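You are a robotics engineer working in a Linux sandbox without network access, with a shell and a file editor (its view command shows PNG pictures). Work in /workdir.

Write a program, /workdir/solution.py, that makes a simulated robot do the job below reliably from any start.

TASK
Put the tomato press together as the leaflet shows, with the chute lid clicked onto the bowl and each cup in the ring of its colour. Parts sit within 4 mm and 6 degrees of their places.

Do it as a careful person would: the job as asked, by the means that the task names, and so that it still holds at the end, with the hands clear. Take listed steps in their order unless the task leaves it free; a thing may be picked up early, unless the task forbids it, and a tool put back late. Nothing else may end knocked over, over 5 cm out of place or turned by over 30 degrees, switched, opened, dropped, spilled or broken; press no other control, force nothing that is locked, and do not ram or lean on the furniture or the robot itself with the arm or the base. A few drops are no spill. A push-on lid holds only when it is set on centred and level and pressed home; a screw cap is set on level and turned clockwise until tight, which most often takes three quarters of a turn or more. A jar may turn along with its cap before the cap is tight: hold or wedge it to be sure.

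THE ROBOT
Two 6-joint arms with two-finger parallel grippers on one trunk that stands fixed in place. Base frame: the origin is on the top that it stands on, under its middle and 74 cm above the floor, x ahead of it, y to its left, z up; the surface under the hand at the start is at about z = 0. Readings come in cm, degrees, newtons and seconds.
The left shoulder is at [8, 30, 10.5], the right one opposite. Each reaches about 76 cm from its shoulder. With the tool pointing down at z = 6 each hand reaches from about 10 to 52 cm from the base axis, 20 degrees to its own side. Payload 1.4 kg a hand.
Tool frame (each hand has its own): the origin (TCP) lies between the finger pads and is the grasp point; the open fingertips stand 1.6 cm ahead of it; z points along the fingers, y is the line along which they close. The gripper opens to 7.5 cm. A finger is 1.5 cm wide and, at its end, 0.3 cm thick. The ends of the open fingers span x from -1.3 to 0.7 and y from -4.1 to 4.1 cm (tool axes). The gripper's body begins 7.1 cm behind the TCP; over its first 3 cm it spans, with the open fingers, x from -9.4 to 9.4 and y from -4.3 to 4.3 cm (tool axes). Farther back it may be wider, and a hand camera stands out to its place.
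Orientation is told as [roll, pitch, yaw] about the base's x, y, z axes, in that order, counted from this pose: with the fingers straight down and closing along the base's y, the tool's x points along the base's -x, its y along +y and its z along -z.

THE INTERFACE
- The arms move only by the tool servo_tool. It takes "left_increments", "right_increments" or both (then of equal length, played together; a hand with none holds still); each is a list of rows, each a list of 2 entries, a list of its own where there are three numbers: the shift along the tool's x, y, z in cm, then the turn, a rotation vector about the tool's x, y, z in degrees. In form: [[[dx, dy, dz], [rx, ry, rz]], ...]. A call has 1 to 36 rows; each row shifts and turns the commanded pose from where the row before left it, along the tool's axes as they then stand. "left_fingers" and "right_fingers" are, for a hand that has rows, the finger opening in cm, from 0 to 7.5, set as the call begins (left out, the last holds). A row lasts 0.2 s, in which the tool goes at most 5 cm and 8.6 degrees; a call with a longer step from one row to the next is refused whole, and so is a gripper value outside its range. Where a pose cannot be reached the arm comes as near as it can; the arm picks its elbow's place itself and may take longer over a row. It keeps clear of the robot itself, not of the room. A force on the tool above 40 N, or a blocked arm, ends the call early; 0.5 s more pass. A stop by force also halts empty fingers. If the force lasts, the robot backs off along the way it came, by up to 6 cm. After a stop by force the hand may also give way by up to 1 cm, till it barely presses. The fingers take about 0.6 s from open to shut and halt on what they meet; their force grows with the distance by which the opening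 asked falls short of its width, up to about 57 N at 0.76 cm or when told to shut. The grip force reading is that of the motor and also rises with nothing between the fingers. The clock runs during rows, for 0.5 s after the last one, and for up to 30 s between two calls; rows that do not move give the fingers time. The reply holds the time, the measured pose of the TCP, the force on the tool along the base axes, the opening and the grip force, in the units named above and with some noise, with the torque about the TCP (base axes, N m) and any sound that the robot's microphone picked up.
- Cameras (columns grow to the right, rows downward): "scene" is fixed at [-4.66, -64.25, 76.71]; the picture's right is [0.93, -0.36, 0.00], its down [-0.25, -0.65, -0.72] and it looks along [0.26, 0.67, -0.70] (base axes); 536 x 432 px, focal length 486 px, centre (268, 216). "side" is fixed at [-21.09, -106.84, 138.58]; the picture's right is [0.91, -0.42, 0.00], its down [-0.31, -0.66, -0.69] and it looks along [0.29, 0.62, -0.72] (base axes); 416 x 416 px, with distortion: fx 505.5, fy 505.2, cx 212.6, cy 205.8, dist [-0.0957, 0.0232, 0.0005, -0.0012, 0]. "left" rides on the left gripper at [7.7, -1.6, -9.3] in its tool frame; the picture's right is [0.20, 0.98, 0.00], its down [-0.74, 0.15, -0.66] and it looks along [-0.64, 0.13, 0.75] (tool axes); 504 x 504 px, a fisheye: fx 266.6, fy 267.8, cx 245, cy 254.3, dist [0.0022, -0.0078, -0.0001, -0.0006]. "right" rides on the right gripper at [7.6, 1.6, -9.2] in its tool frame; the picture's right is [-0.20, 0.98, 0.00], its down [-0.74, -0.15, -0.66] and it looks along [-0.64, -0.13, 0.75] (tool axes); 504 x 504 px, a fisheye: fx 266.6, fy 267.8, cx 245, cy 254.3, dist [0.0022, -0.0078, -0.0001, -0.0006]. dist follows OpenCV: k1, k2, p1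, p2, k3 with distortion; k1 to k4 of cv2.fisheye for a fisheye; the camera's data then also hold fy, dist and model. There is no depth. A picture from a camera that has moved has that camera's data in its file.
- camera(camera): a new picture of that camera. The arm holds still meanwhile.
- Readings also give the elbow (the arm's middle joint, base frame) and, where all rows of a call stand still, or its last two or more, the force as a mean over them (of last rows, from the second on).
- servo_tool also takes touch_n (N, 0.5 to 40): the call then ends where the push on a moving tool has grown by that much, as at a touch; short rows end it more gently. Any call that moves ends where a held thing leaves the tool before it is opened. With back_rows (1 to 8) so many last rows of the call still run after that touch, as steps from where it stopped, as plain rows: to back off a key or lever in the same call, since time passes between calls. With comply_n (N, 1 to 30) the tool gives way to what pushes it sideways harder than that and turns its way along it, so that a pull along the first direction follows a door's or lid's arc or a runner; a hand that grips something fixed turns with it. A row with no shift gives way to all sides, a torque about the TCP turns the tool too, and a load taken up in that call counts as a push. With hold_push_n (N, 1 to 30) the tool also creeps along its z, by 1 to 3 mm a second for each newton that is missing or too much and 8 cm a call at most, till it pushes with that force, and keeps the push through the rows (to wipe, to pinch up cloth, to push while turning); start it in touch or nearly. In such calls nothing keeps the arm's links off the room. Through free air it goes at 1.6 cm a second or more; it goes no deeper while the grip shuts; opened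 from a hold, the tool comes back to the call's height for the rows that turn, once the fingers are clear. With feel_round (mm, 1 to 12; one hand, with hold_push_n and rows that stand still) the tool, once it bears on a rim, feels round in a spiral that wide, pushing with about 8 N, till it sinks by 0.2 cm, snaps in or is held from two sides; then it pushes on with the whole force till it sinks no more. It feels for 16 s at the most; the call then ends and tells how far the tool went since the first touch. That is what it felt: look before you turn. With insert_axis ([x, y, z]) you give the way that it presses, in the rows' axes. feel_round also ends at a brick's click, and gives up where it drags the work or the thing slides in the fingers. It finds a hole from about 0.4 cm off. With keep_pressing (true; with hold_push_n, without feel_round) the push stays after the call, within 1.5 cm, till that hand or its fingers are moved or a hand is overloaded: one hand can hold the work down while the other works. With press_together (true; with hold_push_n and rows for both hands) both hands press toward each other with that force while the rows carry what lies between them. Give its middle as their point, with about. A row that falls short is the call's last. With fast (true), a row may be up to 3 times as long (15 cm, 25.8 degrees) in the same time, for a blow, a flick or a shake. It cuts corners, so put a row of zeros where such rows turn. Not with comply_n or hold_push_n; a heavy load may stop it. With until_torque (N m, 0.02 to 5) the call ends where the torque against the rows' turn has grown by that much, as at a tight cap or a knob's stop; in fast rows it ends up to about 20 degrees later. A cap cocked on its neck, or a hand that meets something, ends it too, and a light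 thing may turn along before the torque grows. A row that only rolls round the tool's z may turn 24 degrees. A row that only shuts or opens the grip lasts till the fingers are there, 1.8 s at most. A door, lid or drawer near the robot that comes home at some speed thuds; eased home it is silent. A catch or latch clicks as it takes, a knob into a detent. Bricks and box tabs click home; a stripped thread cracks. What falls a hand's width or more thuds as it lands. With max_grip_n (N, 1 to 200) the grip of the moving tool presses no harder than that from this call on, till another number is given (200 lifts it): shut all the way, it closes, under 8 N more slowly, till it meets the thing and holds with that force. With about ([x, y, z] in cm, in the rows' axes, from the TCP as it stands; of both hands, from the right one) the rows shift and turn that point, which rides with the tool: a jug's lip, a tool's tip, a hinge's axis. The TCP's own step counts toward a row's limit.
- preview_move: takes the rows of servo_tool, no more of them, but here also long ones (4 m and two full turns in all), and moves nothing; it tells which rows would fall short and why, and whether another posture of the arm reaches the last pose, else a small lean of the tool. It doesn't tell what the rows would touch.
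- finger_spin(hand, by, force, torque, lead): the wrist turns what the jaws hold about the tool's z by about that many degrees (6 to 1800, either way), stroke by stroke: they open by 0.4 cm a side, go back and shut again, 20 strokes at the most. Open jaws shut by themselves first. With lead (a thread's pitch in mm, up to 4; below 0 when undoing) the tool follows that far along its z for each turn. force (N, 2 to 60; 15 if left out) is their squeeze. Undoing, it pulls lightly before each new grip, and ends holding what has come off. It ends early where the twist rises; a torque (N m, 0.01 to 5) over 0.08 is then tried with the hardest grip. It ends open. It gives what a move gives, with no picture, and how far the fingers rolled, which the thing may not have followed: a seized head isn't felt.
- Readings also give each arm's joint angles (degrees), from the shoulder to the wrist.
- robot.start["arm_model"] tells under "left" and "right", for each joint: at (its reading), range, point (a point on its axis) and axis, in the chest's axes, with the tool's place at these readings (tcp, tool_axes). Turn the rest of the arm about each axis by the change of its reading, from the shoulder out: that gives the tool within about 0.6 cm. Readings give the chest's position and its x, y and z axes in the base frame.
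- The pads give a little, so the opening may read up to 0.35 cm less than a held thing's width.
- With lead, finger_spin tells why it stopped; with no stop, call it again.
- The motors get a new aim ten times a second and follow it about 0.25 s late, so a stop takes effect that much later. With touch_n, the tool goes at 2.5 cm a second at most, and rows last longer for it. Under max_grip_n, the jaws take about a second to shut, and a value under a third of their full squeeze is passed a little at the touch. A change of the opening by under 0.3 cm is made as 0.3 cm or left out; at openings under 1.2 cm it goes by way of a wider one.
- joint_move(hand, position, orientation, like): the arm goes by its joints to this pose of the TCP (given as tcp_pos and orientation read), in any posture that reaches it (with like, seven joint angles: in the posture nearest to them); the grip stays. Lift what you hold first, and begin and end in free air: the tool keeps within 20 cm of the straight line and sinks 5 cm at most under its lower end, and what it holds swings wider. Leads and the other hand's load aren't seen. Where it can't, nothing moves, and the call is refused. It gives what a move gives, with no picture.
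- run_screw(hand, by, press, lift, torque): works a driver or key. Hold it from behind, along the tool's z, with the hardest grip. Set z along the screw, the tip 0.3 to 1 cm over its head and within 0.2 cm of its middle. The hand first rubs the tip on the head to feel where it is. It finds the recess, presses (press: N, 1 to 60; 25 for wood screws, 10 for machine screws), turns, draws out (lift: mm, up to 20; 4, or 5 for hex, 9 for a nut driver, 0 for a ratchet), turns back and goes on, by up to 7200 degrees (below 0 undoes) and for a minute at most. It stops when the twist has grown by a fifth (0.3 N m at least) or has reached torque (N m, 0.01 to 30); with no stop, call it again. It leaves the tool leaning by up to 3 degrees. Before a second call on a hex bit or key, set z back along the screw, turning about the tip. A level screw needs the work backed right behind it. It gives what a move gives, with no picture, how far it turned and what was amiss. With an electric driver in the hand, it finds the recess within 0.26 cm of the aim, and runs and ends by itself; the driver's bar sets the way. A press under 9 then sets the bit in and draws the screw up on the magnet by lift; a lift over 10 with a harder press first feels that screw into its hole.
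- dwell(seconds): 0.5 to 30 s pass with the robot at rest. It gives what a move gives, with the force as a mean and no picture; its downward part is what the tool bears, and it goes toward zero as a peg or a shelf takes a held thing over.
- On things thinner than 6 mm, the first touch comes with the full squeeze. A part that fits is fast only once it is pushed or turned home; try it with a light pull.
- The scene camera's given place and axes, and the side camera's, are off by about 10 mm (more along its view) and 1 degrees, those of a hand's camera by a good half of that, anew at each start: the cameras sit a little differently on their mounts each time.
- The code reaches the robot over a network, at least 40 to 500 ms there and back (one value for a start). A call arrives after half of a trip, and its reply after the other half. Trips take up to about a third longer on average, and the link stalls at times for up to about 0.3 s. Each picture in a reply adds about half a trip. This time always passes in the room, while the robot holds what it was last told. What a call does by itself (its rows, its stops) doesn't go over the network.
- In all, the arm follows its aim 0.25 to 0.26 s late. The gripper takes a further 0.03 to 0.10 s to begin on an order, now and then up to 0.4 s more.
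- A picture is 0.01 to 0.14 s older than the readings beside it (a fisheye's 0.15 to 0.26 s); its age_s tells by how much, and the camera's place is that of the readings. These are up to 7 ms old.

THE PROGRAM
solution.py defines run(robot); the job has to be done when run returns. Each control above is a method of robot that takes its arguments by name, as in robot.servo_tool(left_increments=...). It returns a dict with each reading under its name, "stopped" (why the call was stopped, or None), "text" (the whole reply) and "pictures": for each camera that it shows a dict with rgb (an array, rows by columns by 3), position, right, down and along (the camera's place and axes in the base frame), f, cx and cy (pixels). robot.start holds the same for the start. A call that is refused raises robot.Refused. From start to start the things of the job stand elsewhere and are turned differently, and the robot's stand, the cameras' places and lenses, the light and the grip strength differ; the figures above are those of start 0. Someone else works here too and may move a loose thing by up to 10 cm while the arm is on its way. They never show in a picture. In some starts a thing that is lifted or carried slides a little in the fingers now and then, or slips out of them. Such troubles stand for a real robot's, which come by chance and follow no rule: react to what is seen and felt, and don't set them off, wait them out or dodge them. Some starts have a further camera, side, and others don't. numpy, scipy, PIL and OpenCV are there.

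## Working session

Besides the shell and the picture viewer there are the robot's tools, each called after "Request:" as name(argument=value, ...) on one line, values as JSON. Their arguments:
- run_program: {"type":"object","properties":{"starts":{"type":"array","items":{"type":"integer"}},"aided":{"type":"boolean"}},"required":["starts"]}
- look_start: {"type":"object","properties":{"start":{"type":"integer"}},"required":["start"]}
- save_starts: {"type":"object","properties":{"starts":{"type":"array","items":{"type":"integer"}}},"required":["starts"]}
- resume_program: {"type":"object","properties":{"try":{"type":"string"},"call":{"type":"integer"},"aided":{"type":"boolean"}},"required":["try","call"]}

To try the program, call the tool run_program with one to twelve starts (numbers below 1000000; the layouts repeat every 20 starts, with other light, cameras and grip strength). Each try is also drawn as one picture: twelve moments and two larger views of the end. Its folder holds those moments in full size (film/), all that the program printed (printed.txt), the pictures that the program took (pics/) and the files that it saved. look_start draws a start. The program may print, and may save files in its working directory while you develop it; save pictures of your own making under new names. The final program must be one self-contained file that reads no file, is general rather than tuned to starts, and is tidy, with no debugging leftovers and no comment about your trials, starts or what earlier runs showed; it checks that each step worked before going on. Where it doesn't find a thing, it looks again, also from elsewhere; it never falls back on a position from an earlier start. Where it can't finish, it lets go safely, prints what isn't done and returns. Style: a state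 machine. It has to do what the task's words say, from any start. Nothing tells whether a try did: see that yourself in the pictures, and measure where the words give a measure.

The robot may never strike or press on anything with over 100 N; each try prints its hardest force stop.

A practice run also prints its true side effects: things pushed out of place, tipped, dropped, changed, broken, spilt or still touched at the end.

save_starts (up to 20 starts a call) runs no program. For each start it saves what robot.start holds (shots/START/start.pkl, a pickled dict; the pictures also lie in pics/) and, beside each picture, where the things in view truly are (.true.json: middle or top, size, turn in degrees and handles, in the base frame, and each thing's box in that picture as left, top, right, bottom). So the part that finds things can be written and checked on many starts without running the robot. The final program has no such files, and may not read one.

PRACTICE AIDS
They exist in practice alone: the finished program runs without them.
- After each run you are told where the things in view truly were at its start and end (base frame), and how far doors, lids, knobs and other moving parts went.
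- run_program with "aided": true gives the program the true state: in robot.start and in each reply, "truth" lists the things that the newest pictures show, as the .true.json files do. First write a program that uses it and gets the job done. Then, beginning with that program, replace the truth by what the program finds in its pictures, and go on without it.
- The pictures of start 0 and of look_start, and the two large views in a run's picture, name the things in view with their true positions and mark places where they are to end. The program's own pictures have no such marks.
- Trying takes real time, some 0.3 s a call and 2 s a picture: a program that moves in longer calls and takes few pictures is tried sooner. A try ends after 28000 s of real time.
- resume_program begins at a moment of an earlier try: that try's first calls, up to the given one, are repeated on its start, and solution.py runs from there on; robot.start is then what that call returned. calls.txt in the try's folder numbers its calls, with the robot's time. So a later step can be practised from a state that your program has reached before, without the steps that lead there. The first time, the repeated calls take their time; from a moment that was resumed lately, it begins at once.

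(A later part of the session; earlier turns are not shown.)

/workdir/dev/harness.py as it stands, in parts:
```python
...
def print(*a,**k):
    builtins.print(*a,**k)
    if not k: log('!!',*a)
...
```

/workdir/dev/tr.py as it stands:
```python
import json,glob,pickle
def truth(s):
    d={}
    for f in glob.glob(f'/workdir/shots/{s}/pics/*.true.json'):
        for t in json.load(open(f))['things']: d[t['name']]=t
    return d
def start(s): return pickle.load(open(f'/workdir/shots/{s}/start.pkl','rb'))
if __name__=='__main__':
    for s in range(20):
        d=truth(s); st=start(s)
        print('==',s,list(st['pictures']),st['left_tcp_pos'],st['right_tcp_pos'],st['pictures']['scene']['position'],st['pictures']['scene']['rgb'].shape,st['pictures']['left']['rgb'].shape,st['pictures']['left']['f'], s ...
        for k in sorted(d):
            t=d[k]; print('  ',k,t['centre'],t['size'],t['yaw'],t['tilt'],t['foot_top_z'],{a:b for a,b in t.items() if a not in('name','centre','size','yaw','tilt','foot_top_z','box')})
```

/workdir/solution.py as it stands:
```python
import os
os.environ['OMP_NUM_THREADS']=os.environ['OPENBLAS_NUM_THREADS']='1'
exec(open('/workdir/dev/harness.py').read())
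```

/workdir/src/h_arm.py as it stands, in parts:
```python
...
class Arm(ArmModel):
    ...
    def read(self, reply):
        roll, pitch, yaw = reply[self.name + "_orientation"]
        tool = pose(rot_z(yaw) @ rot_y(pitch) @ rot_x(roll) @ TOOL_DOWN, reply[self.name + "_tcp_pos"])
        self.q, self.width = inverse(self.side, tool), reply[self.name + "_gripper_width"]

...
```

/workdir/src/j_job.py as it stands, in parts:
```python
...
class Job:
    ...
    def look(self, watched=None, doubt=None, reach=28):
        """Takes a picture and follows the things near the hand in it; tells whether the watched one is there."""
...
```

```bash
cd /workdir; cat src/a_geom.py src/b_shapes.py src/c_vision.py src/e_kin.py
```

```text
import copy
import dataclasses
import functools
import itertools
import math

import cv2
import numpy as np
from numpy.linalg import inv, norm
from scipy.spatial import ConvexHull
from scipy.spatial.distance import cdist
from scipy.spatial.transform import Rotation

# ---------------------------------------------------------------- geometry (cm, degrees)

UP = np.array([0.0, 0.0, 1.0])
TOOL_DOWN = np.diag([-1.0, 1.0, -1.0])


def unit(v):
    v = np.asarray(v, float)
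    return v / (norm(v, axis=-1, keepdims=True) + 1e-12)


def rot(v):
    """Rotation matrix of a rotation vector."""
    return cv2.Rodrigues(np.radians(np.asarray(v, float)))[0]


def rotvec(R):
    return np.degrees(Rotation.from_matrix(R[:3, :3]).as_rotvec())


def rot_x(a):
    return rot([a, 0, 0])


def rot_y(a):
    return rot([0, a, 0])


def rot_z(a):
    return rot([0, 0, a])


def pose(R=None, p=(0, 0, 0)):
    M = np.eye(4)
    if R is not None:
        M[:3, :3] = R
    M[:3, 3] = p
    return M


def shift(x, y, z):
    return pose(None, (x, y, z))


def apply(M, points):
    return np.asarray(points, float) @ M[:3, :3].T + M[:3, 3]


def wrap(a):
    return (a + 180.0) % 360.0 - 180.0


def heading(v):
    return math.degrees(math.atan2(v[1], v[0]))


def angle_between(a, b):
    return math.degrees(math.acos(np.clip(unit(a) @ unit(b), -1, 1)))


def turn_onto(a, b):
    """The least rotation that takes direction a to direction b."""
    return rot(unit(np.cross(a, b)) * angle_between(a, b))


def tilt_of(M):
    return angle_between(M[:3, 2], UP)


def nudge(M, d):
    """M moved in its own axes by a shift d[:3] and a turn d[3:]."""
    return M @ pose(rot(d[3:]), d[:3])


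def gap(A, B):
    """The nudge that takes A to B."""
    D = inv(A) @ B
    return np.r_[D[:3, 3], rotvec(D)]


def blend(A, B, s):
    turn = rotvec(A[:3, :3].T @ B[:3, :3])
    return pose(A[:3, :3] @ rot(turn * s), (1 - s) * A[:3, 3] + s * B[:3, 3])
# ---------------------------------------------------------------- solids and their visible edges

EDGE_STEP = 0.35
CREASE = math.cos(math.radians(35))


class Lathe:
    """A solid of revolution; its (r, z) profile runs anticlockwise and is closed."""

    def __init__(self, profile, frame=None, soft=(), hard=(), drawn=True):
        self.frame = np.eye(4) if frame is None else frame
        self.drawn = drawn
        self.a = np.array(profile, float)
        self.b = np.roll(self.a, -1, 0)
        along = unit(self.b - self.a)
        self.normal = np.c_[along[:, 1], -along[:, 0]]
        before = np.roll(self.normal, 1, 0)
        sharp = (before * self.normal).sum(1) < CREASE
        sharp[list(soft)], sharp[list(hard)] = False, True
        convex = before[:, 0] * self.normal[:, 1] - before[:, 1] * self.normal[:, 0] > 0
        counts = [int(2 * np.pi * r / EDGE_STEP) + 8 if r > 0 else 0 for r in self.a[:, 0]]
        k = np.repeat(np.arange(len(counts)), counts)
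        t = np.concatenate([np.arange(n) * 2 * np.pi / max(n, 1) for n in counts])
        self.rim_points, self.rim_tangents = self.revolve(self.a[k], t), self.revolve([[1, 0]], t + np.pi / 2)
        self.rim_faces = self.revolve(before[k], t), self.revolve(self.normal[k], t)
        self.rim_sharp, self.rim_convex = sharp[k], convex[k]
        lengths = norm(self.b - self.a, axis=1)
        counts = [int(d / EDGE_STEP) + 1 if n[0] > 0.05 else 0 for d, n in zip(lengths, self.normal)]
        k = np.repeat(np.arange(len(counts)), counts)
        s = np.concatenate([(np.arange(n) + 0.5) / max(n, 1) for n in counts])[:, None]
        self.side = (1 - s) * self.a[k] + s * self.b[k]
        self.side_normal, self.side_along = self.normal[k], along[k]
        low, high = self.a[:, 1].min(), self.a[:, 1].max()
        self.middle = np.array([0, 0, (low + high) / 2])
        self.reach = math.hypot(self.a[:, 0].max(), (high - low) / 2)

    @staticmethod
    def revolve(rz, t):
        rz = np.asarray(rz, float)
        return np.c_[rz[:, 0] * np.cos(t), rz[:, 0] * np.sin(t), rz[:, 1] * np.ones_like(t)]

    def edges(self, eye):
        """Points, tangents, outward normals, which are edges, and which of those are outlines."""
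        to_eye = eye - self.rim_points
        f0, f1 = ((n * to_eye).sum(1) > 0 for n in self.rim_faces)
        outline = (f0 != f1) & self.rim_convex
        out = [(self.rim_points, self.rim_tangents, unit(self.rim_faces[0] + self.rim_faces[1]),
                outline | (f0 & f1 & self.rim_sharp), outline)]
        n, p = self.side_normal, self.side
        c = (p[:, 0] - n[:, 1] * (eye[2] - p[:, 1]) / n[:, 0]) / (math.hypot(eye[0], eye[1]) + 1e-9)
        for sign in (-1, 1):
            t = math.atan2(eye[1], eye[0]) + sign * np.arccos(np.clip(c, -1, 1))
            there = np.abs(c) < 1
            out.append((self.revolve(p, t), self.revolve(self.side_along, t), self.revolve(n, t), there, there))
        return [np.concatenate(x) for x in zip(*out)]

    def hit(self, eye, d):
        """Least t at which the rays eye + t d meet the solid."""
        keep = (self.a[:, 0] > 0) | (self.b[:, 0] > 0)
        a, b, n = self.a[keep], self.b[keep], self.normal[keep]
        nr2 = n[:, 0] ** 2
        g0, g1 = (n * a).sum(1) - n[:, 1] * eye[2], -n[:, 1] * d[:, 2:]
        dd, de, ee = (d[:, :2] ** 2).sum(1)[:, None], (d[:, :2] @ eye[:2])[:, None], eye[:2] @ eye[:2]
        A, B, C = nr2 * dd - g1 * g1, nr2 * de - g0 * g1, nr2 * ee - g0 * g0
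        disc = np.where(nr2 < 1e-9, 0, B * B - A * C)
        root, span = np.sqrt(np.maximum(disc, 0)), b - a
        best = np.full(len(d), np.inf)
        for sign in (-1, 1):
            t = (-B + sign * root) / (A + 1e-14)
            r = np.sqrt(np.maximum(ee + t * (2 * de + t * dd), 0)) - a[:, 0]
            z = eye[2] + t * d[:, 2:] - a[:, 1]
            s = (r * span[:, 0] + z * span[:, 1]) / (span ** 2).sum(1)
            on = (disc >= 0) & (t > 0) & (s >= 0) & (s <= 1) & (np.abs(r * n[:, 0] + z * n[:, 1]) < 1e-3)
            best = np.minimum(best, np.where(on, t, np.inf).min(1))
        return best

    def distance(self, points):
        """How far the points lie outside the solid."""
        r, z = np.hypot(points[:, :1], points[:, 1:2]) - self.a[:, 0], points[:, 2:] - self.a[:, 1]
        dr, dz = (self.b - self.a).T
        s = np.clip((r * dr + z * dz) / (dr * dr + dz * dz), 0, 1)
        off = np.hypot(r - s * dr, z - s * dz)[:, self.a[:, 0] + self.b[:, 0] > 0].min(1)
        crossings = (((z > 0) != (z > dz)) & (r < dr * z / (dz + 1e-12))).sum(1)
        return np.where(crossings % 2, -off, off)

    def skin(self, step):
        """Points on the surface, about step apart, and their normals."""
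        points, normals = [], []
        for a, b, n in zip(self.a, self.b, self.normal):
            m = int(norm(b - a) / step) + 1
            for s in (np.arange(m) + 0.5) / m:
                p = (1 - s) * a + s * b
                if p[0] > 0:
                    t = np.linspace(0, 2 * np.pi, int(2 * np.pi * p[0] / step) + 3, endpoint=False)
                    points.append(self.revolve([p], t))
                    normals.append(self.revolve([n], t))
        return np.concatenate(points), np.concatenate(normals)


class Hull:
    """The convex solid round some corners."""

    def __init__(self, corners, drawn=True):
        self.frame, self.drawn = np.eye(4), drawn
        v = np.array(corners, float)
        hull = ConvexHull(v)
        eq = hull.equations
        self.facets, self.facet_normals = v[hull.simplices], eq[:, :3]
        self.planes = np.unique(eq.round(6), axis=0)
        lines = {}
        for f, (tri, near) in enumerate(zip(hull.simplices, hull.neighbors)):
            for k, g in enumerate(near):
                if eq[f, :3] @ eq[g, :3] < 0.99999:
                    lines[tuple(sorted(np.delete(tri, k)))] = (f, g)
        rows = []
        for (i, j), (f, g) in sorted(lines.items()):
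            m = int(norm(v[j] - v[i]) / EDGE_STEP) + 1
            rows += [np.r_[v[i] + (v[j] - v[i]) * (k + 0.5) / m, unit(v[j] - v[i]), eq[f, :3], eq[g, :3]]
                     for k in range(m)]
        self.points, self.tangents, self.n0, self.n1 = np.split(np.array(rows), 4, axis=1)
        self.middle = (v.min(0) + v.max(0)) / 2
        self.reach = norm(v - self.middle, axis=1).max()

    def keep_edges(self, which):
        self.points, self.tangents, self.n0, self.n1 = (v[which] for v in (self.points, self.tangents, self.n0, self.n1))

    def edges(self, eye):
        f0, f1 = ((n * (eye - self.points)).sum(1) > 0 for n in (self.n0, self.n1))
        sharp = (self.n0 * self.n1).sum(1) < CREASE
        return self.points, self.tangents, unit(self.n0 + self.n1), (f0 != f1) | (f0 & f1 & sharp), f0 != f1

    def hit(self, eye, d):
        rate = d @ self.planes[:, :3].T + 1e-12
        t = -(self.planes[:, :3] @ eye + self.planes[:, 3]) / rate
        enter, leave = np.where(rate < 0, t, -np.inf).max(1), np.where(rate > 0, t, np.inf).min(1)
        return np.where((enter < leave) & (enter > 0), enter, np.inf)

    def distance(self, points):
        return (points @ self.planes[:, :3].T + self.planes[:, 3]).max(1)

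    def skin(self, step):
        sides = self.facets[:, 1:] - self.facets[:, :1]
        areas = norm(np.cross(sides[:, 0], sides[:, 1]), axis=1) / 2
        rng, count = np.random.default_rng(0), int(areas.sum() / step ** 2) + 4
        k = rng.choice(len(areas), count, p=areas / areas.sum())
        return np.einsum("ni,nij->nj", rng.dirichlet(np.ones(3), count), self.facets[k]), self.facet_normals[k]


class Rib:
    """A round bar along a line of closely set points."""

    def __init__(self, line, radius):
        self.frame, self.drawn = np.eye(4), True
        self.line, self.radius, self.along = line, radius, unit(np.gradient(line, axis=0))
        self.middle = line.mean(0)
        self.reach = norm(line - self.middle, axis=1).max() + radius

    def edges(self, eye):
        side = unit(np.cross(self.along, eye - self.line))
        normals, there = np.r_[side, -side], np.ones(2 * len(side), bool)
        return np.tile(self.line, (2, 1)) + self.radius * normals, np.tile(self.along, (2, 1)), normals, there, there

    def hit(self, eye, d):
        dd, dc = (d * d).sum(1)[:, None], d @ (self.line - eye).T
        disc = dc * dc - dd * (((self.line - eye) ** 2).sum(1) - self.radius ** 2)
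        return np.where(disc > 0, (dc - np.sqrt(np.abs(disc))) / dd, np.inf).min(1)

    def distance(self, points):
        return norm(points[:, None] - self.line[::2], axis=2).min(1) - self.radius

    def skin(self, step):
        line = self.line[::max(1, int(step / EDGE_STEP))]
        normals = unit(line * [1, 1, 0])
        return line + self.radius * normals, normals


def helix(profile, first, last, count=56):
    """Points that wind up an (r, z) profile from one angle to another."""
    radii, heights = np.transpose(profile)
    z, t = np.linspace(heights[0], heights[-1], count), np.radians(np.linspace(first, last, count))
    r = np.interp(z, heights, radii)
    return np.c_[r * np.cos(t), r * np.sin(t), z]


def disc(radius, frame):
    """A circle drawn on a level face."""
    return Lathe([(0, 0), (radius, 0), (radius, 0.01), (0, 0.01)], frame, soft=(1,))


def box(x, y, z, frame=None, drawn=True):
    corners = [(a, b, c) for a in x for b in y for c in z]
    return Hull(corners if frame is None else apply(frame, corners), drawn)


def prism(corners, z):
    return Hull([(x, y, h) for x, y in corners for h in z])


def rounded(x, y, radius, steps):
    """The corners of a rectangle of these half sizes whose own corners are rounded."""
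    return [(sx * (x - radius) + radius * math.cos(a), sy * (y - radius) + radius * math.sin(a))
            for k, (sx, sy) in enumerate([(1, 1), (-1, 1), (-1, -1), (1, -1)])
            for a in np.radians(np.linspace(90 * k, 90 * k + 90, steps + 1))]


def distance_to(solids, M, points, far):
    """How far the points lie outside the solids that stand at pose M, up to far."""
    best = np.full(len(points), far, float)
    for solid in solids:
        local = apply(inv(M @ solid.frame), points)
        near = ((local - solid.middle) ** 2).sum(1) < (solid.reach + far) ** 2
        if near.any():
            best[near] = np.minimum(best[near], solid.distance(local[near]))
    return best


def skin_of(solids, step):
    skins = [(solid.frame, *solid.skin(step)) for solid in solids]
    return (np.concatenate([apply(F, p) for F, p, _ in skins]),
            np.concatenate([n @ F[:3, :3].T for F, _, n in skins]))


def first_hit(solids, M, eye, d):
    """Least t at which rays eye + t d meet the solids that stand at pose M."""
    best = np.full(len(d), np.inf)
    for solid in solids:
        F = inv(M @ solid.frame)
        e, v = apply(F, eye), d @ F[:3, :3].T
        near = norm(np.cross(solid.middle - e, v), axis=1) < solid.reach * norm(v, axis=1)
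        if near.any():
            best[near] = np.minimum(best[near], solid.hit(e, v[near]))
    return best


def all_edges(solids, eye):
    out = []
    for solid in solids:
        if solid.drawn:
            F = solid.frame
            p, t, n, there, outline = solid.edges(apply(inv(F), eye))
            out.append((apply(F, p), t @ F[:3, :3].T, n @ F[:3, :3].T, there, outline))
    return [np.concatenate(x) for x in zip(*out)]
# ---------------------------------------------------------------- pictures and model fitting

BINS = 8
BLURS = (4.0, 2.0, 1.0)
EDGE_FLOOR = 0.012
PIXEL_NOISE = 1.0
GRIPPER_PATCH = np.s_[430:480, 200:290]


class View:
    """A picture of a hand's camera with its fisheye lens, its tints and its edge maps."""

    def __init__(self, picture):
        self.lens = picture
        self.rgb = np.ascontiguousarray(picture["rgb"])
        self.size = np.array(self.rgb.shape[1::-1])
        self.usable = np.zeros(self.rgb.shape[:2], np.uint8)
        self.usable[3:-3, 3:-3] = 1
        y, x = np.indices(self.usable.shape)
        self.usable[np.hypot(x - picture["cx"], y - picture["cy"]) > 274] = 0
        self.smooth = cv2.GaussianBlur(self.rgb.astype(np.float32), (0, 0), 0.8)
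        logs = np.log(self.smooth + 25)
        r, g, b = cv2.split(logs)
        features = cv2.merge([(r + g + b) / 3, (r - g) * 0.9, ((r + g) / 2 - b) * 0.9])
        self.gx = cv2.Scharr(features, cv2.CV_32F, 1, 0) / 32
        self.gy = cv2.Scharr(features, cv2.CV_32F, 0, 1) / 32
        self.maps = None
        r, g, b = cv2.split(np.log(self.smooth + 8))
        self.tints = cv2.merge([(r + g + b) / 3, r - g, (r + g) / 2 - b])
        self.tints[..., 1:] -= np.median(self.tints[GRIPPER_PATCH], (0, 1))[1:]

    def likeness(self, colour):
        """For each pixel, how well (0 to 1) it goes with a colour: the mean and the spread of three tints."""
        off = (((self.tints - np.float32(colour[0])) / np.float32(colour[1])) ** 2).sum(2)
        return self.usable / (1 + (off / 5) ** 2)

    def project(self, points):
        """Pixels of points given in the camera's axes."""
        lens = self.lens
        x, y, z = np.moveaxis(points, -1, 0)
        r = np.sqrt(x * x + y * y) + 1e-9
        t = np.arctan2(r, z)
        k, t2 = [float(v) for v in lens["dist"]], np.minimum(t * t, 2.0)
        s = t * (1 + t2 * (k[0] + t2 * (k[1] + t2 * (k[2] + t2 * k[3])))) / r
        return np.stack([lens["cx"] + lens["f"] * x * s, lens["cy"] + lens["fy"] * y * s], -1) - 0.5

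    def index(self, pixels):
        p = np.clip(np.rint(pixels), 0, self.size - 1).astype(int)
        return p[..., 1], p[..., 0]

    def edge_maps(self):
        """For each blur and each direction, how much of an edge lies across it at each pixel."""
        if self.maps is None:
            xx, xy, yy = (self.gx ** 2).sum(2), (self.gx * self.gy).sum(2), (self.gy ** 2).sum(2)
            self.maps = np.zeros((len(BLURS), BINS) + xx.shape, np.float32)
            for k in range(BINS):
                c, s = math.cos(np.pi * k / BINS), math.sin(np.pi * k / BINS)
                across = np.maximum(c * c * xx + 2 * c * s * xy + s * s * yy, 0)
                e = np.maximum(across - 3 * (xx + yy - across), 0)
                e = e / (e + (1.5 * EDGE_FLOOR) ** 2) * self.usable
                wide = cv2.GaussianBlur(e, (0, 0), 7)
                for level, blur in enumerate(BLURS):
                    self.maps[level, k] = cv2.GaussianBlur(e, (0, 0), blur) - 0.6 * wide
        return self.maps

    def edges_across(self, pixels, normals, width):
        """Offsets and strengths (0 to 1) of the edges that lie across each normal."""
        k = np.arange(-width - 1, width + 1.1, 0.5)
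        side = normals[:, ::-1] * [-1, 1]
        gx = gy = 0
        for t in (-1.5, 0, 1.5):
            at = ((pixels + t * side)[:, None] + k[:, None] * normals[:, None]).astype(np.float32)
            gx, gy = (s + cv2.remap(g, at, None, cv2.INTER_CUBIC) / 3 for s, g in ((gx, self.gx), (gy, self.gy)))
        nx, ny = normals[:, 0, None, None], normals[:, 1, None, None]
        across, along = ((gx * nx + gy * ny) ** 2).sum(2), ((gy * nx - gx * ny) ** 2).sum(2)
        e = np.sqrt(across)
        left, mid, right = e[:, :-2], e[:, 1:-1], e[:, 2:]
        peak = (mid > left) & (mid >= right)
        offsets = k[1:-1] + np.where(peak, 0.25 * (left - right) / np.minimum(left - 2 * mid + right, -1e-9), 0)
        power = np.maximum(across - 3 * along, 0)[:, 1:-1]
        strength = peak * power / (power + EDGE_FLOOR ** 2)
        top = np.argsort(-strength, axis=1)[:, :4]
        return np.take_along_axis(offsets, top, 1), np.take_along_axis(strength, top, 1)

    def agreement(self, pixels, normals, sigma):
        """How much of an edge (0 to 1) lies within about sigma of each pixel."""
        offsets, strength = self.edges_across(pixels, normals, 2 * sigma + 1)
        return (strength * np.exp(-0.5 * (offsets / sigma) ** 2)).max(1)


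class Outline:
    """The edges that a view should show of some solids; all poses are in the camera's axes."""

    def __init__(self, view, solids, M, blockers=(), most=600):
        eye = inv(M)[:3, 3]
        p, t, n, there, outline = all_edges(solids, eye)
        self.ids = np.flatnonzero(there)
        self.whole = len(self.ids)
        seen = apply(M, p[self.ids])
        self.ids = self.ids[(view.usable[view.index(view.project(seen))] > 0) & (seen[:, 2] > 1)]
        self.ids = self.ids[::len(self.ids) // (3 * most) + 1]
        lifted = apply(M, p[self.ids] + 0.04 * n[self.ids])
        free = first_hit(solids, M, np.zeros(3), lifted) > 1
        for others, at in blockers:
            free[free] = first_hit(others, at, np.zeros(3), lifted[free]) > 0.985
        self.ids = self.ids[free]
        if len(self.ids) > most:
            self.ids = self.ids[np.linspace(0, len(self.ids) - 1, most).astype(int)]
        self.points, self.tangents, self.outline = p[self.ids], t[self.ids], outline[self.ids]
        seen = apply(M, self.points)
        self.pixels = view.project(seen)
        along = view.project(seen + 0.01 * self.tangents @ M[:3, :3].T) - self.pixels
        self.normals = unit(along)[:, ::-1] * [-1, 1]
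        self.weight = np.clip(norm(along, axis=1) * 100 * EDGE_STEP / 5, 0.1, 1)
        self.weight *= np.where(self.outline, 1.0, 0.6)
        self.jacobian = np.stack([view.project(apply(nudge(M, d), self.points)) - self.pixels
                                  for d in np.eye(6) * 0.01], -1) * 100


class Fit:
    """A pose in the camera's axes, what the edges tell of it, and how well they agree with it."""

    def __init__(self, M, info=None, score=0.0, count=0.0, merit=-1e9):
        self.pose, self.score, self.count, self.merit = M, score, count, merit
        self.info = np.zeros((6, 6)) if info is None else info
        self.pull = np.zeros(6)


def bin_of(normals):
    return np.rint(np.arctan2(normals[..., 1], normals[..., 0]) / np.pi * BINS).astype(int) % BINS


def match(offsets, strength, expected, sigma):
    """Soft choice among edge candidates: the offset taken and the belief in it."""
    w = strength * np.exp(-0.5 * ((offsets - expected[:, None]) / sigma) ** 2)
    total = w.sum(1) + 1e-9
    return (w * offsets).sum(1) / total, total / (total + 0.15)


def refine(view, solids, prior, spread, start, blockers=(), widths=(2.5, 1.5, 1.0)):
    """Draws the edges of the solids onto those of the picture, from pose start.

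    The prior pose holds within the covariance spread (of a nudge)."""
    M, stiffness, fit = start, inv(spread), Fit(start)
    for sigma in widths:
        o = Outline(view, solids, M, blockers)
        if len(o.ids) < 12:
            return Fit(M)
        offsets, strength = view.edges_across(o.pixels, o.normals, 2 * sigma + 1)
        J = np.einsum("ni,nij->nj", o.normals, o.jacobian)
        off, x = gap(prior, M), np.zeros(6)
        for s in sigma * np.array([1, 1, 0.85, 0.7, 0.7]):
            target, belief = match(offsets, strength, J @ x, s)
            w = belief * o.weight / PIXEL_NOISE ** 2
            info = J.T @ (J * w[:, None])
            x = np.linalg.solve(info + stiffness, J.T @ (w * target) - stiffness @ off)
        M = nudge(M, x)
        agree = (strength * np.exp(-0.5 * ((offsets - (J @ x)[:, None]) / 1.0) ** 2)).max(1)
        count = o.weight.sum()
        score = agree @ o.weight / count
        fit = Fit(M, info, score, count, (score - 0.25) * count * 0.4 - 0.5 * (off + x) @ stiffness @ (off + x))
        fit.pull = J.T @ (w * (target - J @ x))
    return fit


def locate(view, solids, prior, spread, blockers=(), tries=3, swarm=1500):
    """Searches the poses round the prior for those whose edges fit the picture, and refines the best."""
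    o = Outline(view, solids, prior, blockers, most=260)
    if len(o.ids) < 12:
        return Fit(prior)
    rng, root, maps = np.random.default_rng(0), np.linalg.cholesky(spread), view.edge_maps()
    J = (o.jacobian @ root).astype(np.float32)
    bins = bin_of(o.normals)
    across = np.einsum("ni,nij->nj", o.normals, J)
    sense = across.T @ across / len(across)
    x = np.r_[np.zeros((1, 6)), rng.normal(size=(2 * swarm, 6)) * 1.2]
    for level, pixels in ((0, 3.0), (0, 2.0), (1, 1.2), (1, 0.8), (2, 0.5), (2, 0.0)):
        row, column = view.index(o.pixels + (x.astype(np.float32) @ J.reshape(-1, 6).T).reshape(len(x), -1, 2))
        value = maps[level][bins, row, column] @ o.weight * BLURS[level] ** 0.5 * 0.5 - 0.5 * (x * x).sum(1)
        order, kept = np.argsort(-value)[:400], []
        while len(order) and len(kept) < (16 if pixels else tries):
            kept.append(x[order[0]])
            d = x[order] - kept[-1]
            order = order[((d @ sense) * d).sum(1) > max(pixels, 1.5) ** 2]
        x = np.array(kept)
        if pixels:
            step = np.linalg.cholesky(inv(sense * 4 / pixels ** 2 + np.eye(6) * 4))
            x = np.r_[x, x[rng.integers(len(x), size=swarm // 2)] + rng.normal(size=(swarm // 2, 6)) @ step.T]
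    fits = [refine(view, solids, prior, spread, nudge(prior, root @ v), blockers) for v in x]
    return max(fits, key=lambda f: f.merit)


def carry(spread, A, B):
    """The covariance of a nudge of B, where B rides with A and spread is that of a nudge of A."""
    J = carried(A, B)
    return J @ spread @ J.T


def carried(A, B):
    """How a nudge of A shows as a nudge of B."""
    D = inv(A) @ B
    J = np.kron(np.eye(2), D[:3, :3].T)
    J[:3, 3:] = D[:3, :3].T @ np.cross(np.eye(3), D[:3, 3]).T * np.pi / 180
    return J


def sigmas(*values):
    return np.diag(np.square(values)).astype(float)
# ---------------------------------------------------------------- arm kinematics, for arrays of postures

SIDES = {"left": 1, "right": -1}
LOW = np.array([-110.0, -33, 26, -85, 12, -116])
HIGH = np.array([125.0, 100, 142, 86, 168, 116])
JOINT_AXES = (2, 1, 1, 1, 0, 2)
JOINT_ZEROS = np.array([0, 0, 90, 90, 90, 0])
UPPER_ARM, FOREARM, WRIST = 26.4, (24.5, 0, 6), 7.4
WRIST_TO_TOOL = pose(TOOL_DOWN, (-4.4, 0, -16.63))
HAND_MIDDLE = (-4.4, 0, -11)


def spin(axis, degrees):
    """Poses that turn about the x, y or z axis by these angles."""
    a = np.radians(degrees)
    M = np.broadcast_to(np.eye(4), np.shape(a) + (4, 4)).copy()
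    i, j = (axis + 1) % 3, (axis + 2) % 3
    M[..., i, i] = M[..., j, j] = np.cos(a)
    M[..., j, i], M[..., i, j] = np.sin(a), -np.sin(a)
    return M


def joint_signs(side):
    return np.array([-side, 1, 1, 1, side, side])


def link_frames(side, q):
    """The frame after each of the six joints, and last that of the tool."""
    links = ((6, 30 * side, 10.5), (2, 0, 0), (0, 0, UPPER_ARM), FOREARM, (0, 0, -WRIST), (0, 0, 0))
    angles, M, frames = (np.asarray(q, float) - JOINT_ZEROS) * joint_signs(side), np.eye(4), []
    for k, link in enumerate(links):
        M = M @ shift(*link) @ spin(JOINT_AXES[k], angles[..., k])
        frames.append(M)
    return frames + [M @ WRIST_TO_TOOL]


def forward(side, q):
    return link_frames(side, q)[-1]


def inverse(side, M):
    """Joint angles for these tool poses; the elbow is stretched out where they lie too far."""
    M = M @ inv(WRIST_TO_TOOL)
    x, y, z = np.moveaxis(M[..., :3, 3] - [6, 30 * side, 10.5], -1, 0)
    swing = np.arctan2(y, x)
    R = spin(2, -np.degrees(swing)) @ M
    pitch, roll = np.arctan2(R[..., 0, 2], R[..., 2, 2]), np.arctan2(R[..., 1, 0], R[..., 1, 1])
    lean = np.arcsin(np.clip(-R[..., 1, 2], -1, 1))
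    r, z = np.hypot(x, y) - 2 + WRIST * np.sin(pitch), z + WRIST * np.cos(pitch)
    length, crook = math.hypot(FOREARM[0], FOREARM[2]), math.atan2(FOREARM[2], FOREARM[0])
    bend = np.arccos(np.clip((r * r + z * z - UPPER_ARM ** 2 - length ** 2) / (2 * UPPER_ARM * length), -1, 1))
    shoulder = np.arctan2(r, z) - np.arctan2(length * np.sin(bend), UPPER_ARM + length * np.cos(bend))
    elbow = bend + crook - np.pi / 2
    angles = np.stack([swing, shoulder, elbow, pitch - shoulder - elbow, lean, roll], -1)
    return np.degrees(angles) * joint_signs(side) + JOINT_ZEROS


def leeway(q):
    """Degrees to the nearest joint limit."""
    return np.minimum(q - LOW, HIGH - q).min(-1)


def jacobian(side, q):
    """The tool's nudge for a degree of each joint."""
    *frames, tool = link_frames(side, q)
    return np.array([carried(F, tool)[:, 3 + k] for F, k in zip(frames, JOINT_AXES)]).T * joint_signs(side)


def weight_pull(side, q, point=HAND_MIDDLE):
    """The lever by which a weight at this point of the tool turns each joint."""
    *frames, tool = link_frames(side, q)
    weight_at = (tool @ np.r_[point, 1])[..., :3]
    return np.stack([(np.cross(weight_at - F[..., :3, 3], -UP) * F[..., :3, k]).sum(-1)
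                     for F, k in zip(frames, JOINT_AXES)], -1) * joint_signs(side)


def gripper_balls(side, width):
    """Balls (x, y, z, radius) in tool axes that stand for the fingers, the gripper's body and its camera."""
    levels = np.array([[(x, width / 2 + y, z) for x in (xs[0], np.mean(xs), xs[1]) for y in ys] for xs, ys, z in FINGER])
    finger = np.concatenate([np.linspace(levels[0], levels[1], 4)[:-1], np.linspace(levels[1], levels[2], 4),
                             [levels[2] + [0, 0.2, -1.5]]]).reshape(-1, 3)
    fingers = np.c_[np.r_[finger, finger * [1, -1, 1]], np.zeros(2 * len(finger))]
    body = [(x, y, -8.2, 1.7) for x in (-7.7, -4.4, -1.2) for y in (-3, 0, 3)]
    motor = [(-4.4, 0, z, 3.5) for z in (-11.5, -15)]
    camera = [(7.7, -1.6 * side, -9.6, 2.3), (5, -side, -11, 1.6), (2, -side / 2, -12, 1.6)]
    return np.r_[fingers, body, motor, camera]


LINK_BALLS = {1: [(0, 0, z, 4.2) for z in (0, 7, 14, 21, 26.4)],
              2: [(x, 0, 6, 4.2) for x in (5, 11.5, 18, 24.5)],
              4: [(0, 0, 0, 4.4), (0, 0, 4, 4.4)]}


def placed(M, balls):
    """The balls for each of the poses M."""
    balls = np.asarray(balls, float)
    centres = balls[:, :3] @ M[..., :3, :3].swapaxes(-1, -2) + M[..., None, :3, 3]
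    return np.concatenate([centres, np.broadcast_to(balls[:, 3:], centres.shape[:-1] + (1,))], -1)
```

```bash
cd /workdir; cat dev/lib.py; cat > dev/build.py <<'EOF'
import glob,sys
doc='''"""Puts the tomato press together with two soft arms and their hand cameras.

The things are found by fitting the edges of their models to the pictures. One Kalman filter takes all the fits in,
and so also learns where the tools truly are. A state machine (Job) then takes the leaflet's steps in turn: it chooses
an arm and a grip, takes the part, centres it over its seat by sight, lowers it by feel, and checks how it sits.
"""
'''
parts=[open(f).read().strip('\n') for f in sorted(glob.glob('/workdir/src/*.py'))]
out=doc+'\n'+'\n\n\n'.join(parts)+'\n'
open(sys.argv[1] if len(sys.argv)>1 else '/workdir/out/final.py','w').write(out)
print(len(out.split('\n')),'lines')
EOF
cp solution.py dev/stub.py; python dev/build.py; python -c "import pyflakes" ; python -m py_compile out/final.py; ls runs
```

```text
import sys,glob,pickle,time,json,os
sys.path.insert(0,'/workdir/dev')
for _f in sorted(glob.glob('/workdir/src/*.py')): exec(compile(open(_f).read(),_f,'exec'))
from tr import truth,start
np.set_printoptions(precision=2,suppress=True,linewidth=170)
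def grid(ims,n):
    ims=list(ims)
    while len(ims)%n: ims.append(np.zeros_like(ims[0]))
    return np.vstack([np.hstack(ims[i:i+n]) for i in range(0,len(ims),n)])
def crop(view,pix,size=400,text='',box=None,gamma=.75):
    P=np.concatenate([p for p in pix if len(p)]) if box is None else np.array(box)
    c=(P.min(0)+P.max(0))/2; r=max((P.max(0)-P.min(0)).max()/2+12,25); s=size/2/r
    A=np.array([[s,0,size/2-s*c[0]],[0,s,size/2-s*c[1]]])
    im=cv2.warpAffine((255*(view.rgb[:,:,::-1]/255.)**gamma).astype(np.uint8),A,(size,size),flags=cv2.INTER_CUBIC)
    for p,col in zip(pix,[(255,0,255),(0,255,255),(255,255,0),(0,255,0)]*9):
        for u in p: cv2.circle(im,tuple(np.rint((A@[*u,1])*8).astype(int)),7,col,-1,cv2.LINE_AA,3)
    cv2.putText(im,text,(3,14),0,.45,(0,0,0),3); cv2.putText(im,text,(3,14),0,.45,(0,255,255),1)
    return im
1942 lines
002_start12
003_start12
004_start3
005_start3
006_start0
006_start10
006_start12
006_start13
006_start14
006_start16
006_start17
006_start18
006_start19
006_start2
006_start6
006_start8
007_start0
007_start4
008_start0
009_start2
010_start2
011_start2
012_start2Traceback (most recent call last):
  File "<string>", line 1, in <module>
    import pyflakes
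ModuleNotFoundError: No module named 'pyflakes'
```

Request:
run_program(starts=[2,3,10,16], aided=true)

```text
start 2: the program ran to its end; ended at 535 s after 223 calls; force stops 0; side effects: none; picture: runs/013_start2/film.png
truly, at the start (base frame, cm): tomato press base middle [33.2, -1.2, 7.5], turned -86.0 degrees; green skin cup middle [27.8, -20.4, 3.9], turned 24.0 degrees; red sauce cup middle [25.0, -31.8, 3.9], turned -92.0 degrees; press bowl middle [37.6, 35.9, 3.5], turned -86.0 degrees; shaft seal middle [28.7, 18.8, 1.0], turned 92.0 degrees; wiper cage middle [39.4, 20.4, 3.6], turned -86.0 degrees; sieve basket middle [21.1, 39.3, 4.2], turned -156.0 degrees; press auger middle [27.6, -42.5, 4.1], turned 72.0 degrees; feed funnel middle [42.5, -44.1, 2.2], turned 13.0 degrees; tomato pusher middle [19.9, 18.9, 4.4], turned -151.0 degrees; chute lid middle [40.6, -25.0, 4.7], turned -92.0 degrees; white drying tray middle [33.5, -32.1, 0.6], turned -92.0 degrees; green drying tray middle [31.9, 28.3, 0.6], turned -86.0 degrees; press leaflet middle [60.1, -0.1, 13.3], turned -90.0 degrees
truly, at the end (base frame, cm): tomato press base middle [33.2, -1.2, 7.5], turned -86.0 degrees; green skin cup middle [26.6, 4.2, 4.0], turned 79.0 degrees; red sauce cup middle [27.3, -7.4, 4.0], turned -57.0 degrees; press bowl middle [35.8, -1.1, 13.1], turned -87.0 degrees; shaft seal middle [36.2, -1.0, 11.1], turned 14.0 degrees; wiper cage middle [36.3, -1.1, 13.7], turned -86.0 degrees; sieve basket middle [36.1, -0.9, 14.3], turned 54.0 degrees; press auger middle [36.2, -1.0, 15.6], turned -142.0 degrees; feed funnel middle [36.2, -1.0, 24.5], turned 108.0 degrees; tomato pusher middle [36.2, -1.0, 23.7], turned 178.0 degrees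; chute lid middle [36.2, -1.1, 19.7], turned -67.0 degrees; green drying tray middle [31.9, 28.3, 0.6], turned -86.0 degrees; white drying tray middle [33.5, -32.1, 0.6], turned -92.0 degrees
red cup: it isn't where it was
The press is put together.

start 3: the program ran to its end; ended at 444 s after 166 calls; force stops 0; side effects: none; picture: runs/013_start3/film.png
truly, at the start (base frame, cm): tomato press base middle [33.2, 18.8, 7.5], turned -86.0 degrees; green skin cup middle [27.1, -4.9, 3.9], turned -84.0 degrees; red sauce cup middle [27.9, -18.0, 3.9], turned 29.0 degrees; press bowl middle [38.2, 55.5, 3.5], turned -88.0 degrees; shaft seal middle [20.3, 35.6, 1.0], turned -45.0 degrees; wiper cage middle [36.0, 40.2, 3.6], turned -84.0 degrees; sieve basket middle [23.2, 56.6, 4.2], turned -88.0 degrees; press auger middle [11.2, -17.2, 3.7], turned 180.0 degrees; feed funnel middle [44.9, -24.0, 2.2], turned 172.0 degrees; tomato pusher middle [23.5, 46.3, 4.4], turned -88.0 degrees; chute lid middle [42.6, -6.0, 4.7], turned -84.0 degrees; white drying tray middle [36.5, -14.0, 0.6], turned -84.0 degrees; press leaflet middle [59.8, 22.6, 13.3], turned -90.0 degrees; green drying tray middle [32.3, 48.1, 0.6], turned -88.0 degrees
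truly, at the end (base frame, cm): tomato press base middle [33.2, 18.8, 7.5], turned -86.0 degrees; green skin cup middle [26.6, 24.1, 4.0], turned -56.0 degrees; red sauce cup middle [27.3, 12.7, 4.0], turned 30.0 degrees; press bowl middle [35.8, 18.9, 13.1], turned -87.0 degrees; shaft seal middle [36.6, 18.9, 11.8], turned -58.0 degrees; wiper cage middle [36.0, 40.2, 3.6], turned -84.0 degrees; sieve basket middle [23.2, 56.6, 4.2], turned -88.0 degrees; press auger middle [11.2, -17.2, 3.7], turned 180.0 degrees; feed funnel middle [44.9, -24.0, 2.2], turned 172.0 degrees; tomato pusher middle [23.5, 46.3, 4.4], turned -88.0 degrees; chute lid middle [42.6, -6.0, 4.7], turned -84.0 degrees; white drying tray middle [36.5, -14.0, 0.6], turned -84.0 degrees; green drying tray middle [32.3, 48.1, 0.6], turned -88.0 degrees
seal: no grip takes it from where it is to its seat
seal: it doesn't go onto its seat
seal: it isn't in the fingers
The seal was not found.
Not put in place: seal, cage, sieve, auger, lid, funnel, pusher.

start 10: the program ran to its end; ended at 260 s after 99 calls; force stops 0; side effects: none; picture: runs/013_start10/film.png
truly, at the start (base frame, cm): tomato press base middle [38.2, -26.2, 7.5], turned -86.0 degrees; green skin cup middle [35.7, -43.9, 3.9], turned 93.0 degrees; red sauce cup middle [13.1, -59.6, 3.5], turned -35.0 degrees; press bowl middle [40.0, 11.8, 3.5], turned -84.0 degrees; shaft seal middle [30.2, -7.7, 1.0], turned 89.0 degrees; wiper cage middle [42.1, -5.1, 3.6], turned 30.0 degrees; sieve basket middle [25.0, 11.8, 4.2], turned -84.0 degrees; press auger middle [33.9, -59.1, 4.1], turned 136.0 degrees; feed funnel middle [52.3, -62.9, 2.2], turned 31.0 degrees; tomato pusher middle [23.7,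 -0.1, 4.4], turned -40.0 degrees; chute lid middle [46.9, -47.8, 4.7], turned -86.0 degrees; white drying tray middle [40.6, -55.6, 0.6], turned -86.0 degrees; green drying tray middle [34.6, 4.0, 0.6], turned -84.0 degrees
truly, at the end (base frame, cm): tomato press base middle [38.2, -26.2, 7.5], turned -86.0 degrees; green skin cup middle [31.6, -20.9, 4.0], turned 146.0 degrees; red sauce cup middle [32.2, -32.4, 4.0], turned 69.0 degrees; press bowl middle [40.8, -26.1, 13.1], turned -86.0 degrees; shaft seal middle [41.5, -25.9, 11.8], turned 39.0 degrees; wiper cage middle [42.1, -5.1, 3.6], turned 30.0 degrees; sieve basket middle [25.0, 11.8, 4.2], turned -84.0 degrees; press auger middle [33.9, -59.1, 4.1], turned 136.0 degrees; feed funnel middle [52.3, -62.9, 2.2], turned 31.0 degrees; tomato pusher middle [23.7, -0.1, 4.4], turned -40.0 degrees; chute lid middle [46.9, -47.8, 4.7], turned -86.0 degrees; white drying tray middle [40.6, -55.6, 0.6], turned -86.0 degrees; green drying tray middle [34.6, 4.0, 0.6], turned -84.0 degrees
seal: it doesn't sit right
seal: no grip takes it from where it is to its seat
Not put in place: seal, cage, sieve, auger, lid, funnel, pusher.

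start 16: the program ran to its end; ended at 474 s after 172 calls; force stops 0; side effects: none; picture: runs/013_start16/film.png
truly, at the start (base frame, cm): tomato press base middle [38.2, -26.2, 7.5], turned -86.0 degrees; green skin cup middle [35.3, -46.2, 3.9], turned 172.0 degrees; red sauce cup middle [12.5, -56.9, 3.5], turned 176.0 degrees; press bowl middle [43.1, 13.3, 3.6], turned -131.0 degrees; shaft seal middle [35.1, -8.8, 1.0], turned 90.0 degrees; wiper cage middle [44.4, -4.6, 3.6], turned -86.0 degrees; sieve basket middle [27.6, 11.5, 4.2], turned -86.0 degrees; press auger middle [33.2, -69.3, 4.1], turned -10.0 degrees; feed funnel middle [45.0, -66.0, 2.2], turned 86.0 degrees; tomato pusher middle [27.9, -8.7, 4.4], turned 48.0 degrees; chute lid middle [47.5, -48.7, 4.7], turned -85.0 degrees; green drying tray middle [36.9, 3.3, 0.6], turned -86.0 degrees; white drying tray middle [41.4, -56.7, 0.6], turned -85.0 degrees
truly, at the end (base frame, cm): tomato press base middle [38.2, -26.2, 7.5], turned -86.0 degrees; green skin cup middle [31.6, -20.8, 4.0], turned -158.0 degrees; red sauce cup middle [32.2, -32.3, 4.0], turned -85.0 degrees; press bowl middle [40.9, -26.0, 13.1], turned -87.0 degrees; shaft seal middle [41.6, -26.0, 11.8], turned 148.0 degrees; wiper cage middle [44.4, -4.6, 3.6], turned -86.0 degrees; sieve basket middle [27.6, 11.5, 4.2], turned -86.0 degrees; press auger middle [33.2, -69.3, 4.1], turned -10.0 degrees; feed funnel middle [45.0, -66.0, 2.2], turned 86.0 degrees; tomato pusher middle [27.9, -8.7, 4.4], turned 48.0 degrees; chute lid middle [47.5, -48.7, 4.7], turned -85.0 degrees; green drying tray middle [36.9, 3.3, 0.6], turned -86.0 degrees; white drying tray middle [41.4, -56.7, 0.6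], turned -85.0 degrees
bowl: no grip takes it from where it is to its seat
seal: it isn't in the fingers
seal: it doesn't go onto its seat
seal: it isn't in the fingers
The seal was not found.
Not put in place: seal, cage, sieve, auger, lid, funnel, pusher.
```

```bash
cd /workdir; cat > dev/lg.sh <<'EOF'
#!/bin/bash
# lg.sh RUN [from-regex] [lines]
f=/workdir/runs/$1/log.txt
if [ -n "$2" ]; then sed -n "/$2/,\$p" $f; else cat $f; fi | sed -E 's/(look[^;]*;[^;]*;[^;]*);.*/\1/' | cut -c1-170 | head -${3:-80}
EOF
chmod +x dev/lg.sh; dev/lg.sh 013_start10 '^choose.*seal' 70
```

```text
choose #75 seal 314s
  plan right tilt 14 drop 0.3 cost 12.3
reach #75 seal 316s
    move#76 r n25 err -0.13 -0.16 -0.15 dq 0.5 F [0.4, 0.4, 2.2] w 5.77
  look19#77 r True seal 0.81/110 d0.17 a0.1; green cup 0.87/16 d0.06 a0.6; base 0.81/123 d0.15 a0.4
     truth -19.01 -9.69 1.00 [0.4, 1.6] tilt 0 yaw 175.0 | est -18.90 -9.86 0.96 yaw -46
  plan right tilt 14 drop 0.3 cost 12.7
grasp #77 seal 327s
    move#78 r n4 err 0.00 0.03 -0.02 dq 0.1 F [-0.6, -0.1, 3.3] w 5.77
  look20#79 r True seal 0.82/112 d0.08 a0.0; base 0.74/114 d0.09 a0.3; cage 0.74/210 d0.05 a0.3
     truth -19.01 -9.69 1.00 [0.4, 1.6] tilt 0 yaw 175.0 | est -18.91 -9.87 0.98 yaw -46
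    move#80 r n2 err -0.08 0.01 -0.15 dq 0.2 F [0.5, 1.7, 3.0] w 5.77
    move#81 r n4 err 0.01 0.08 -0.00 dq 0.1 F [-0.2, 0.9, 3.3] w 5.77 push 0
    fingers 4.20 -> 4.18 0.9
    move#83 r n5 err -0.08 -0.10 -0.07 dq 0.1 F [0.0, 0.4, -3.3] w 4.18
  look21#84 r True seal 0.77/109 d0.17 a2.3; base 0.74/113 d0.15 a0.3; sieve 0.84/36 d0.19 a0.3
     inhand 0.20 0.10 -0.07 0.66 -2.41 -0.18 | off seat -18.72 -9.98 -8.23 tilt 2.5 yaw -46.6
     truth -18.81 -9.70 2.70 [2.1, 3.4] tilt 1 yaw 175.0 | est -18.74 -9.97 2.77 yaw -47
carry #84 seal 348s
    move#85 r n24 err -0.03 -0.04 -0.11 dq 0.7 F [-5.5, 0.7, -4.5] w 4.18
  look22#86 r True seal 0.75/109 d0.03 a0.3; green cup 0.79/59 d0.37 a0.6; red cup 0.79/29 d0.11 a0.1
     inhand 0.22 0.11 -0.07 0.75 -2.64 0.14 | off seat 0.16 -0.28 6.86 tilt 0.4 yaw -90.1
     truth 0.10 -0.10 17.90 [17.2, 18.6] tilt 3 yaw 131.0 | est 0.16 -0.27 17.86 yaw -90
  plan right tilt 14 drop 0.3 cost 12.7
enter #86 seal 362s
    move#87 r n3 err 0.05 0.14 0.21 dq 0.4 F [5.5, -0.4, 3.5] w 4.18
    move#88 r n7 err -0.07 -0.13 -0.09 dq 0.4 F [5.4, 1.8, 2.5] w 4.29
  look23#89 r True seal 0.82/75 d0.45 a1.1; green cup 0.86/56 d0.20 a0.5; red cup 0.79/25 d0.05 a0.1
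     inhand 0.57 0.20 0.19 1.39 -3.58 0.76 | off seat 0.22 -0.42 2.23 tilt 1.3 yaw -89.3
     truth 0.12 0.10 13.00 [12.3, 13.7] tilt 3 yaw 131.0 | est 0.22 -0.40 13.23 yaw -89
    move#90 r n3 err 0.09 0.10 0.03 dq 0.4 F [5.3, 0.5, 2.3] w 4.29
    move#91 r n2 err 0.09 0.04 0.03 dq 0.2 F [6.8, 0.7, 2.8] w 4.29
    move#92 r n2 err 0.07 0.09 0.02 dq 0.1 F [6.7, 0.5, 3.4] w 4.29
    move#93 r n2 err 0.06 0.03 0.02 dq 0.4 F [4.1, 1.2, 2.6] w 4.29
lower #93 seal 384s
    move#94 r n5 err -0.08 0.04 0.69 dq 1.0 F [3.5, 0.4, 8.6] w 4.29 push 0
    move#95 r n3 err -0.16 0.06 0.17 dq 0.5 F [0.3, -0.9, 6.5] w 4.25 push 3
release #95 seal 391s
    fingers 5.24 -> 5.22 0.1
    move#97 r n6 err -0.06 0.04 -0.02 dq 0.3 F [-7.0, 0.0, -4.7] w 5.25 push 0
check #97 seal 395s
  look24#98 r True seal 0.89/68 d0.59 a19.9; green cup 0.85/53 d0.17 a0.1; red cup 0.75/21 d0.10 a0.1
     off seat -0.04 0.12 0.67 tilt 19.5 yaw -91.0
     truth -0.07 0.31 11.80 [10.3, 13.3] tilt 20 yaw 125.0 | est -0.11 0.31 11.63 yaw -91
!! seal: it doesn't sit right
choose #98 seal 399s
!! seal: no grip takes it from where it is to its seat
relay #98 seal 399s
give_up #98 seal 411s
finish #98  411s
    move#99 r n14 err -0.11 -0.17 0.12 dq 0.4 F [1.3, 1.5, 3.3] w 5.25
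report #99  424s
!! Not put in place: seal, cage, sieve, auger, lid, funnel, pusher.
end 424s {'servo_tool': 254, 'nservo_tool': 68, 'rows': 567, 'joint_move': 4, 'njoint_move': 2, 'camera': 46, 'ncamera': 29} cpu 99
```

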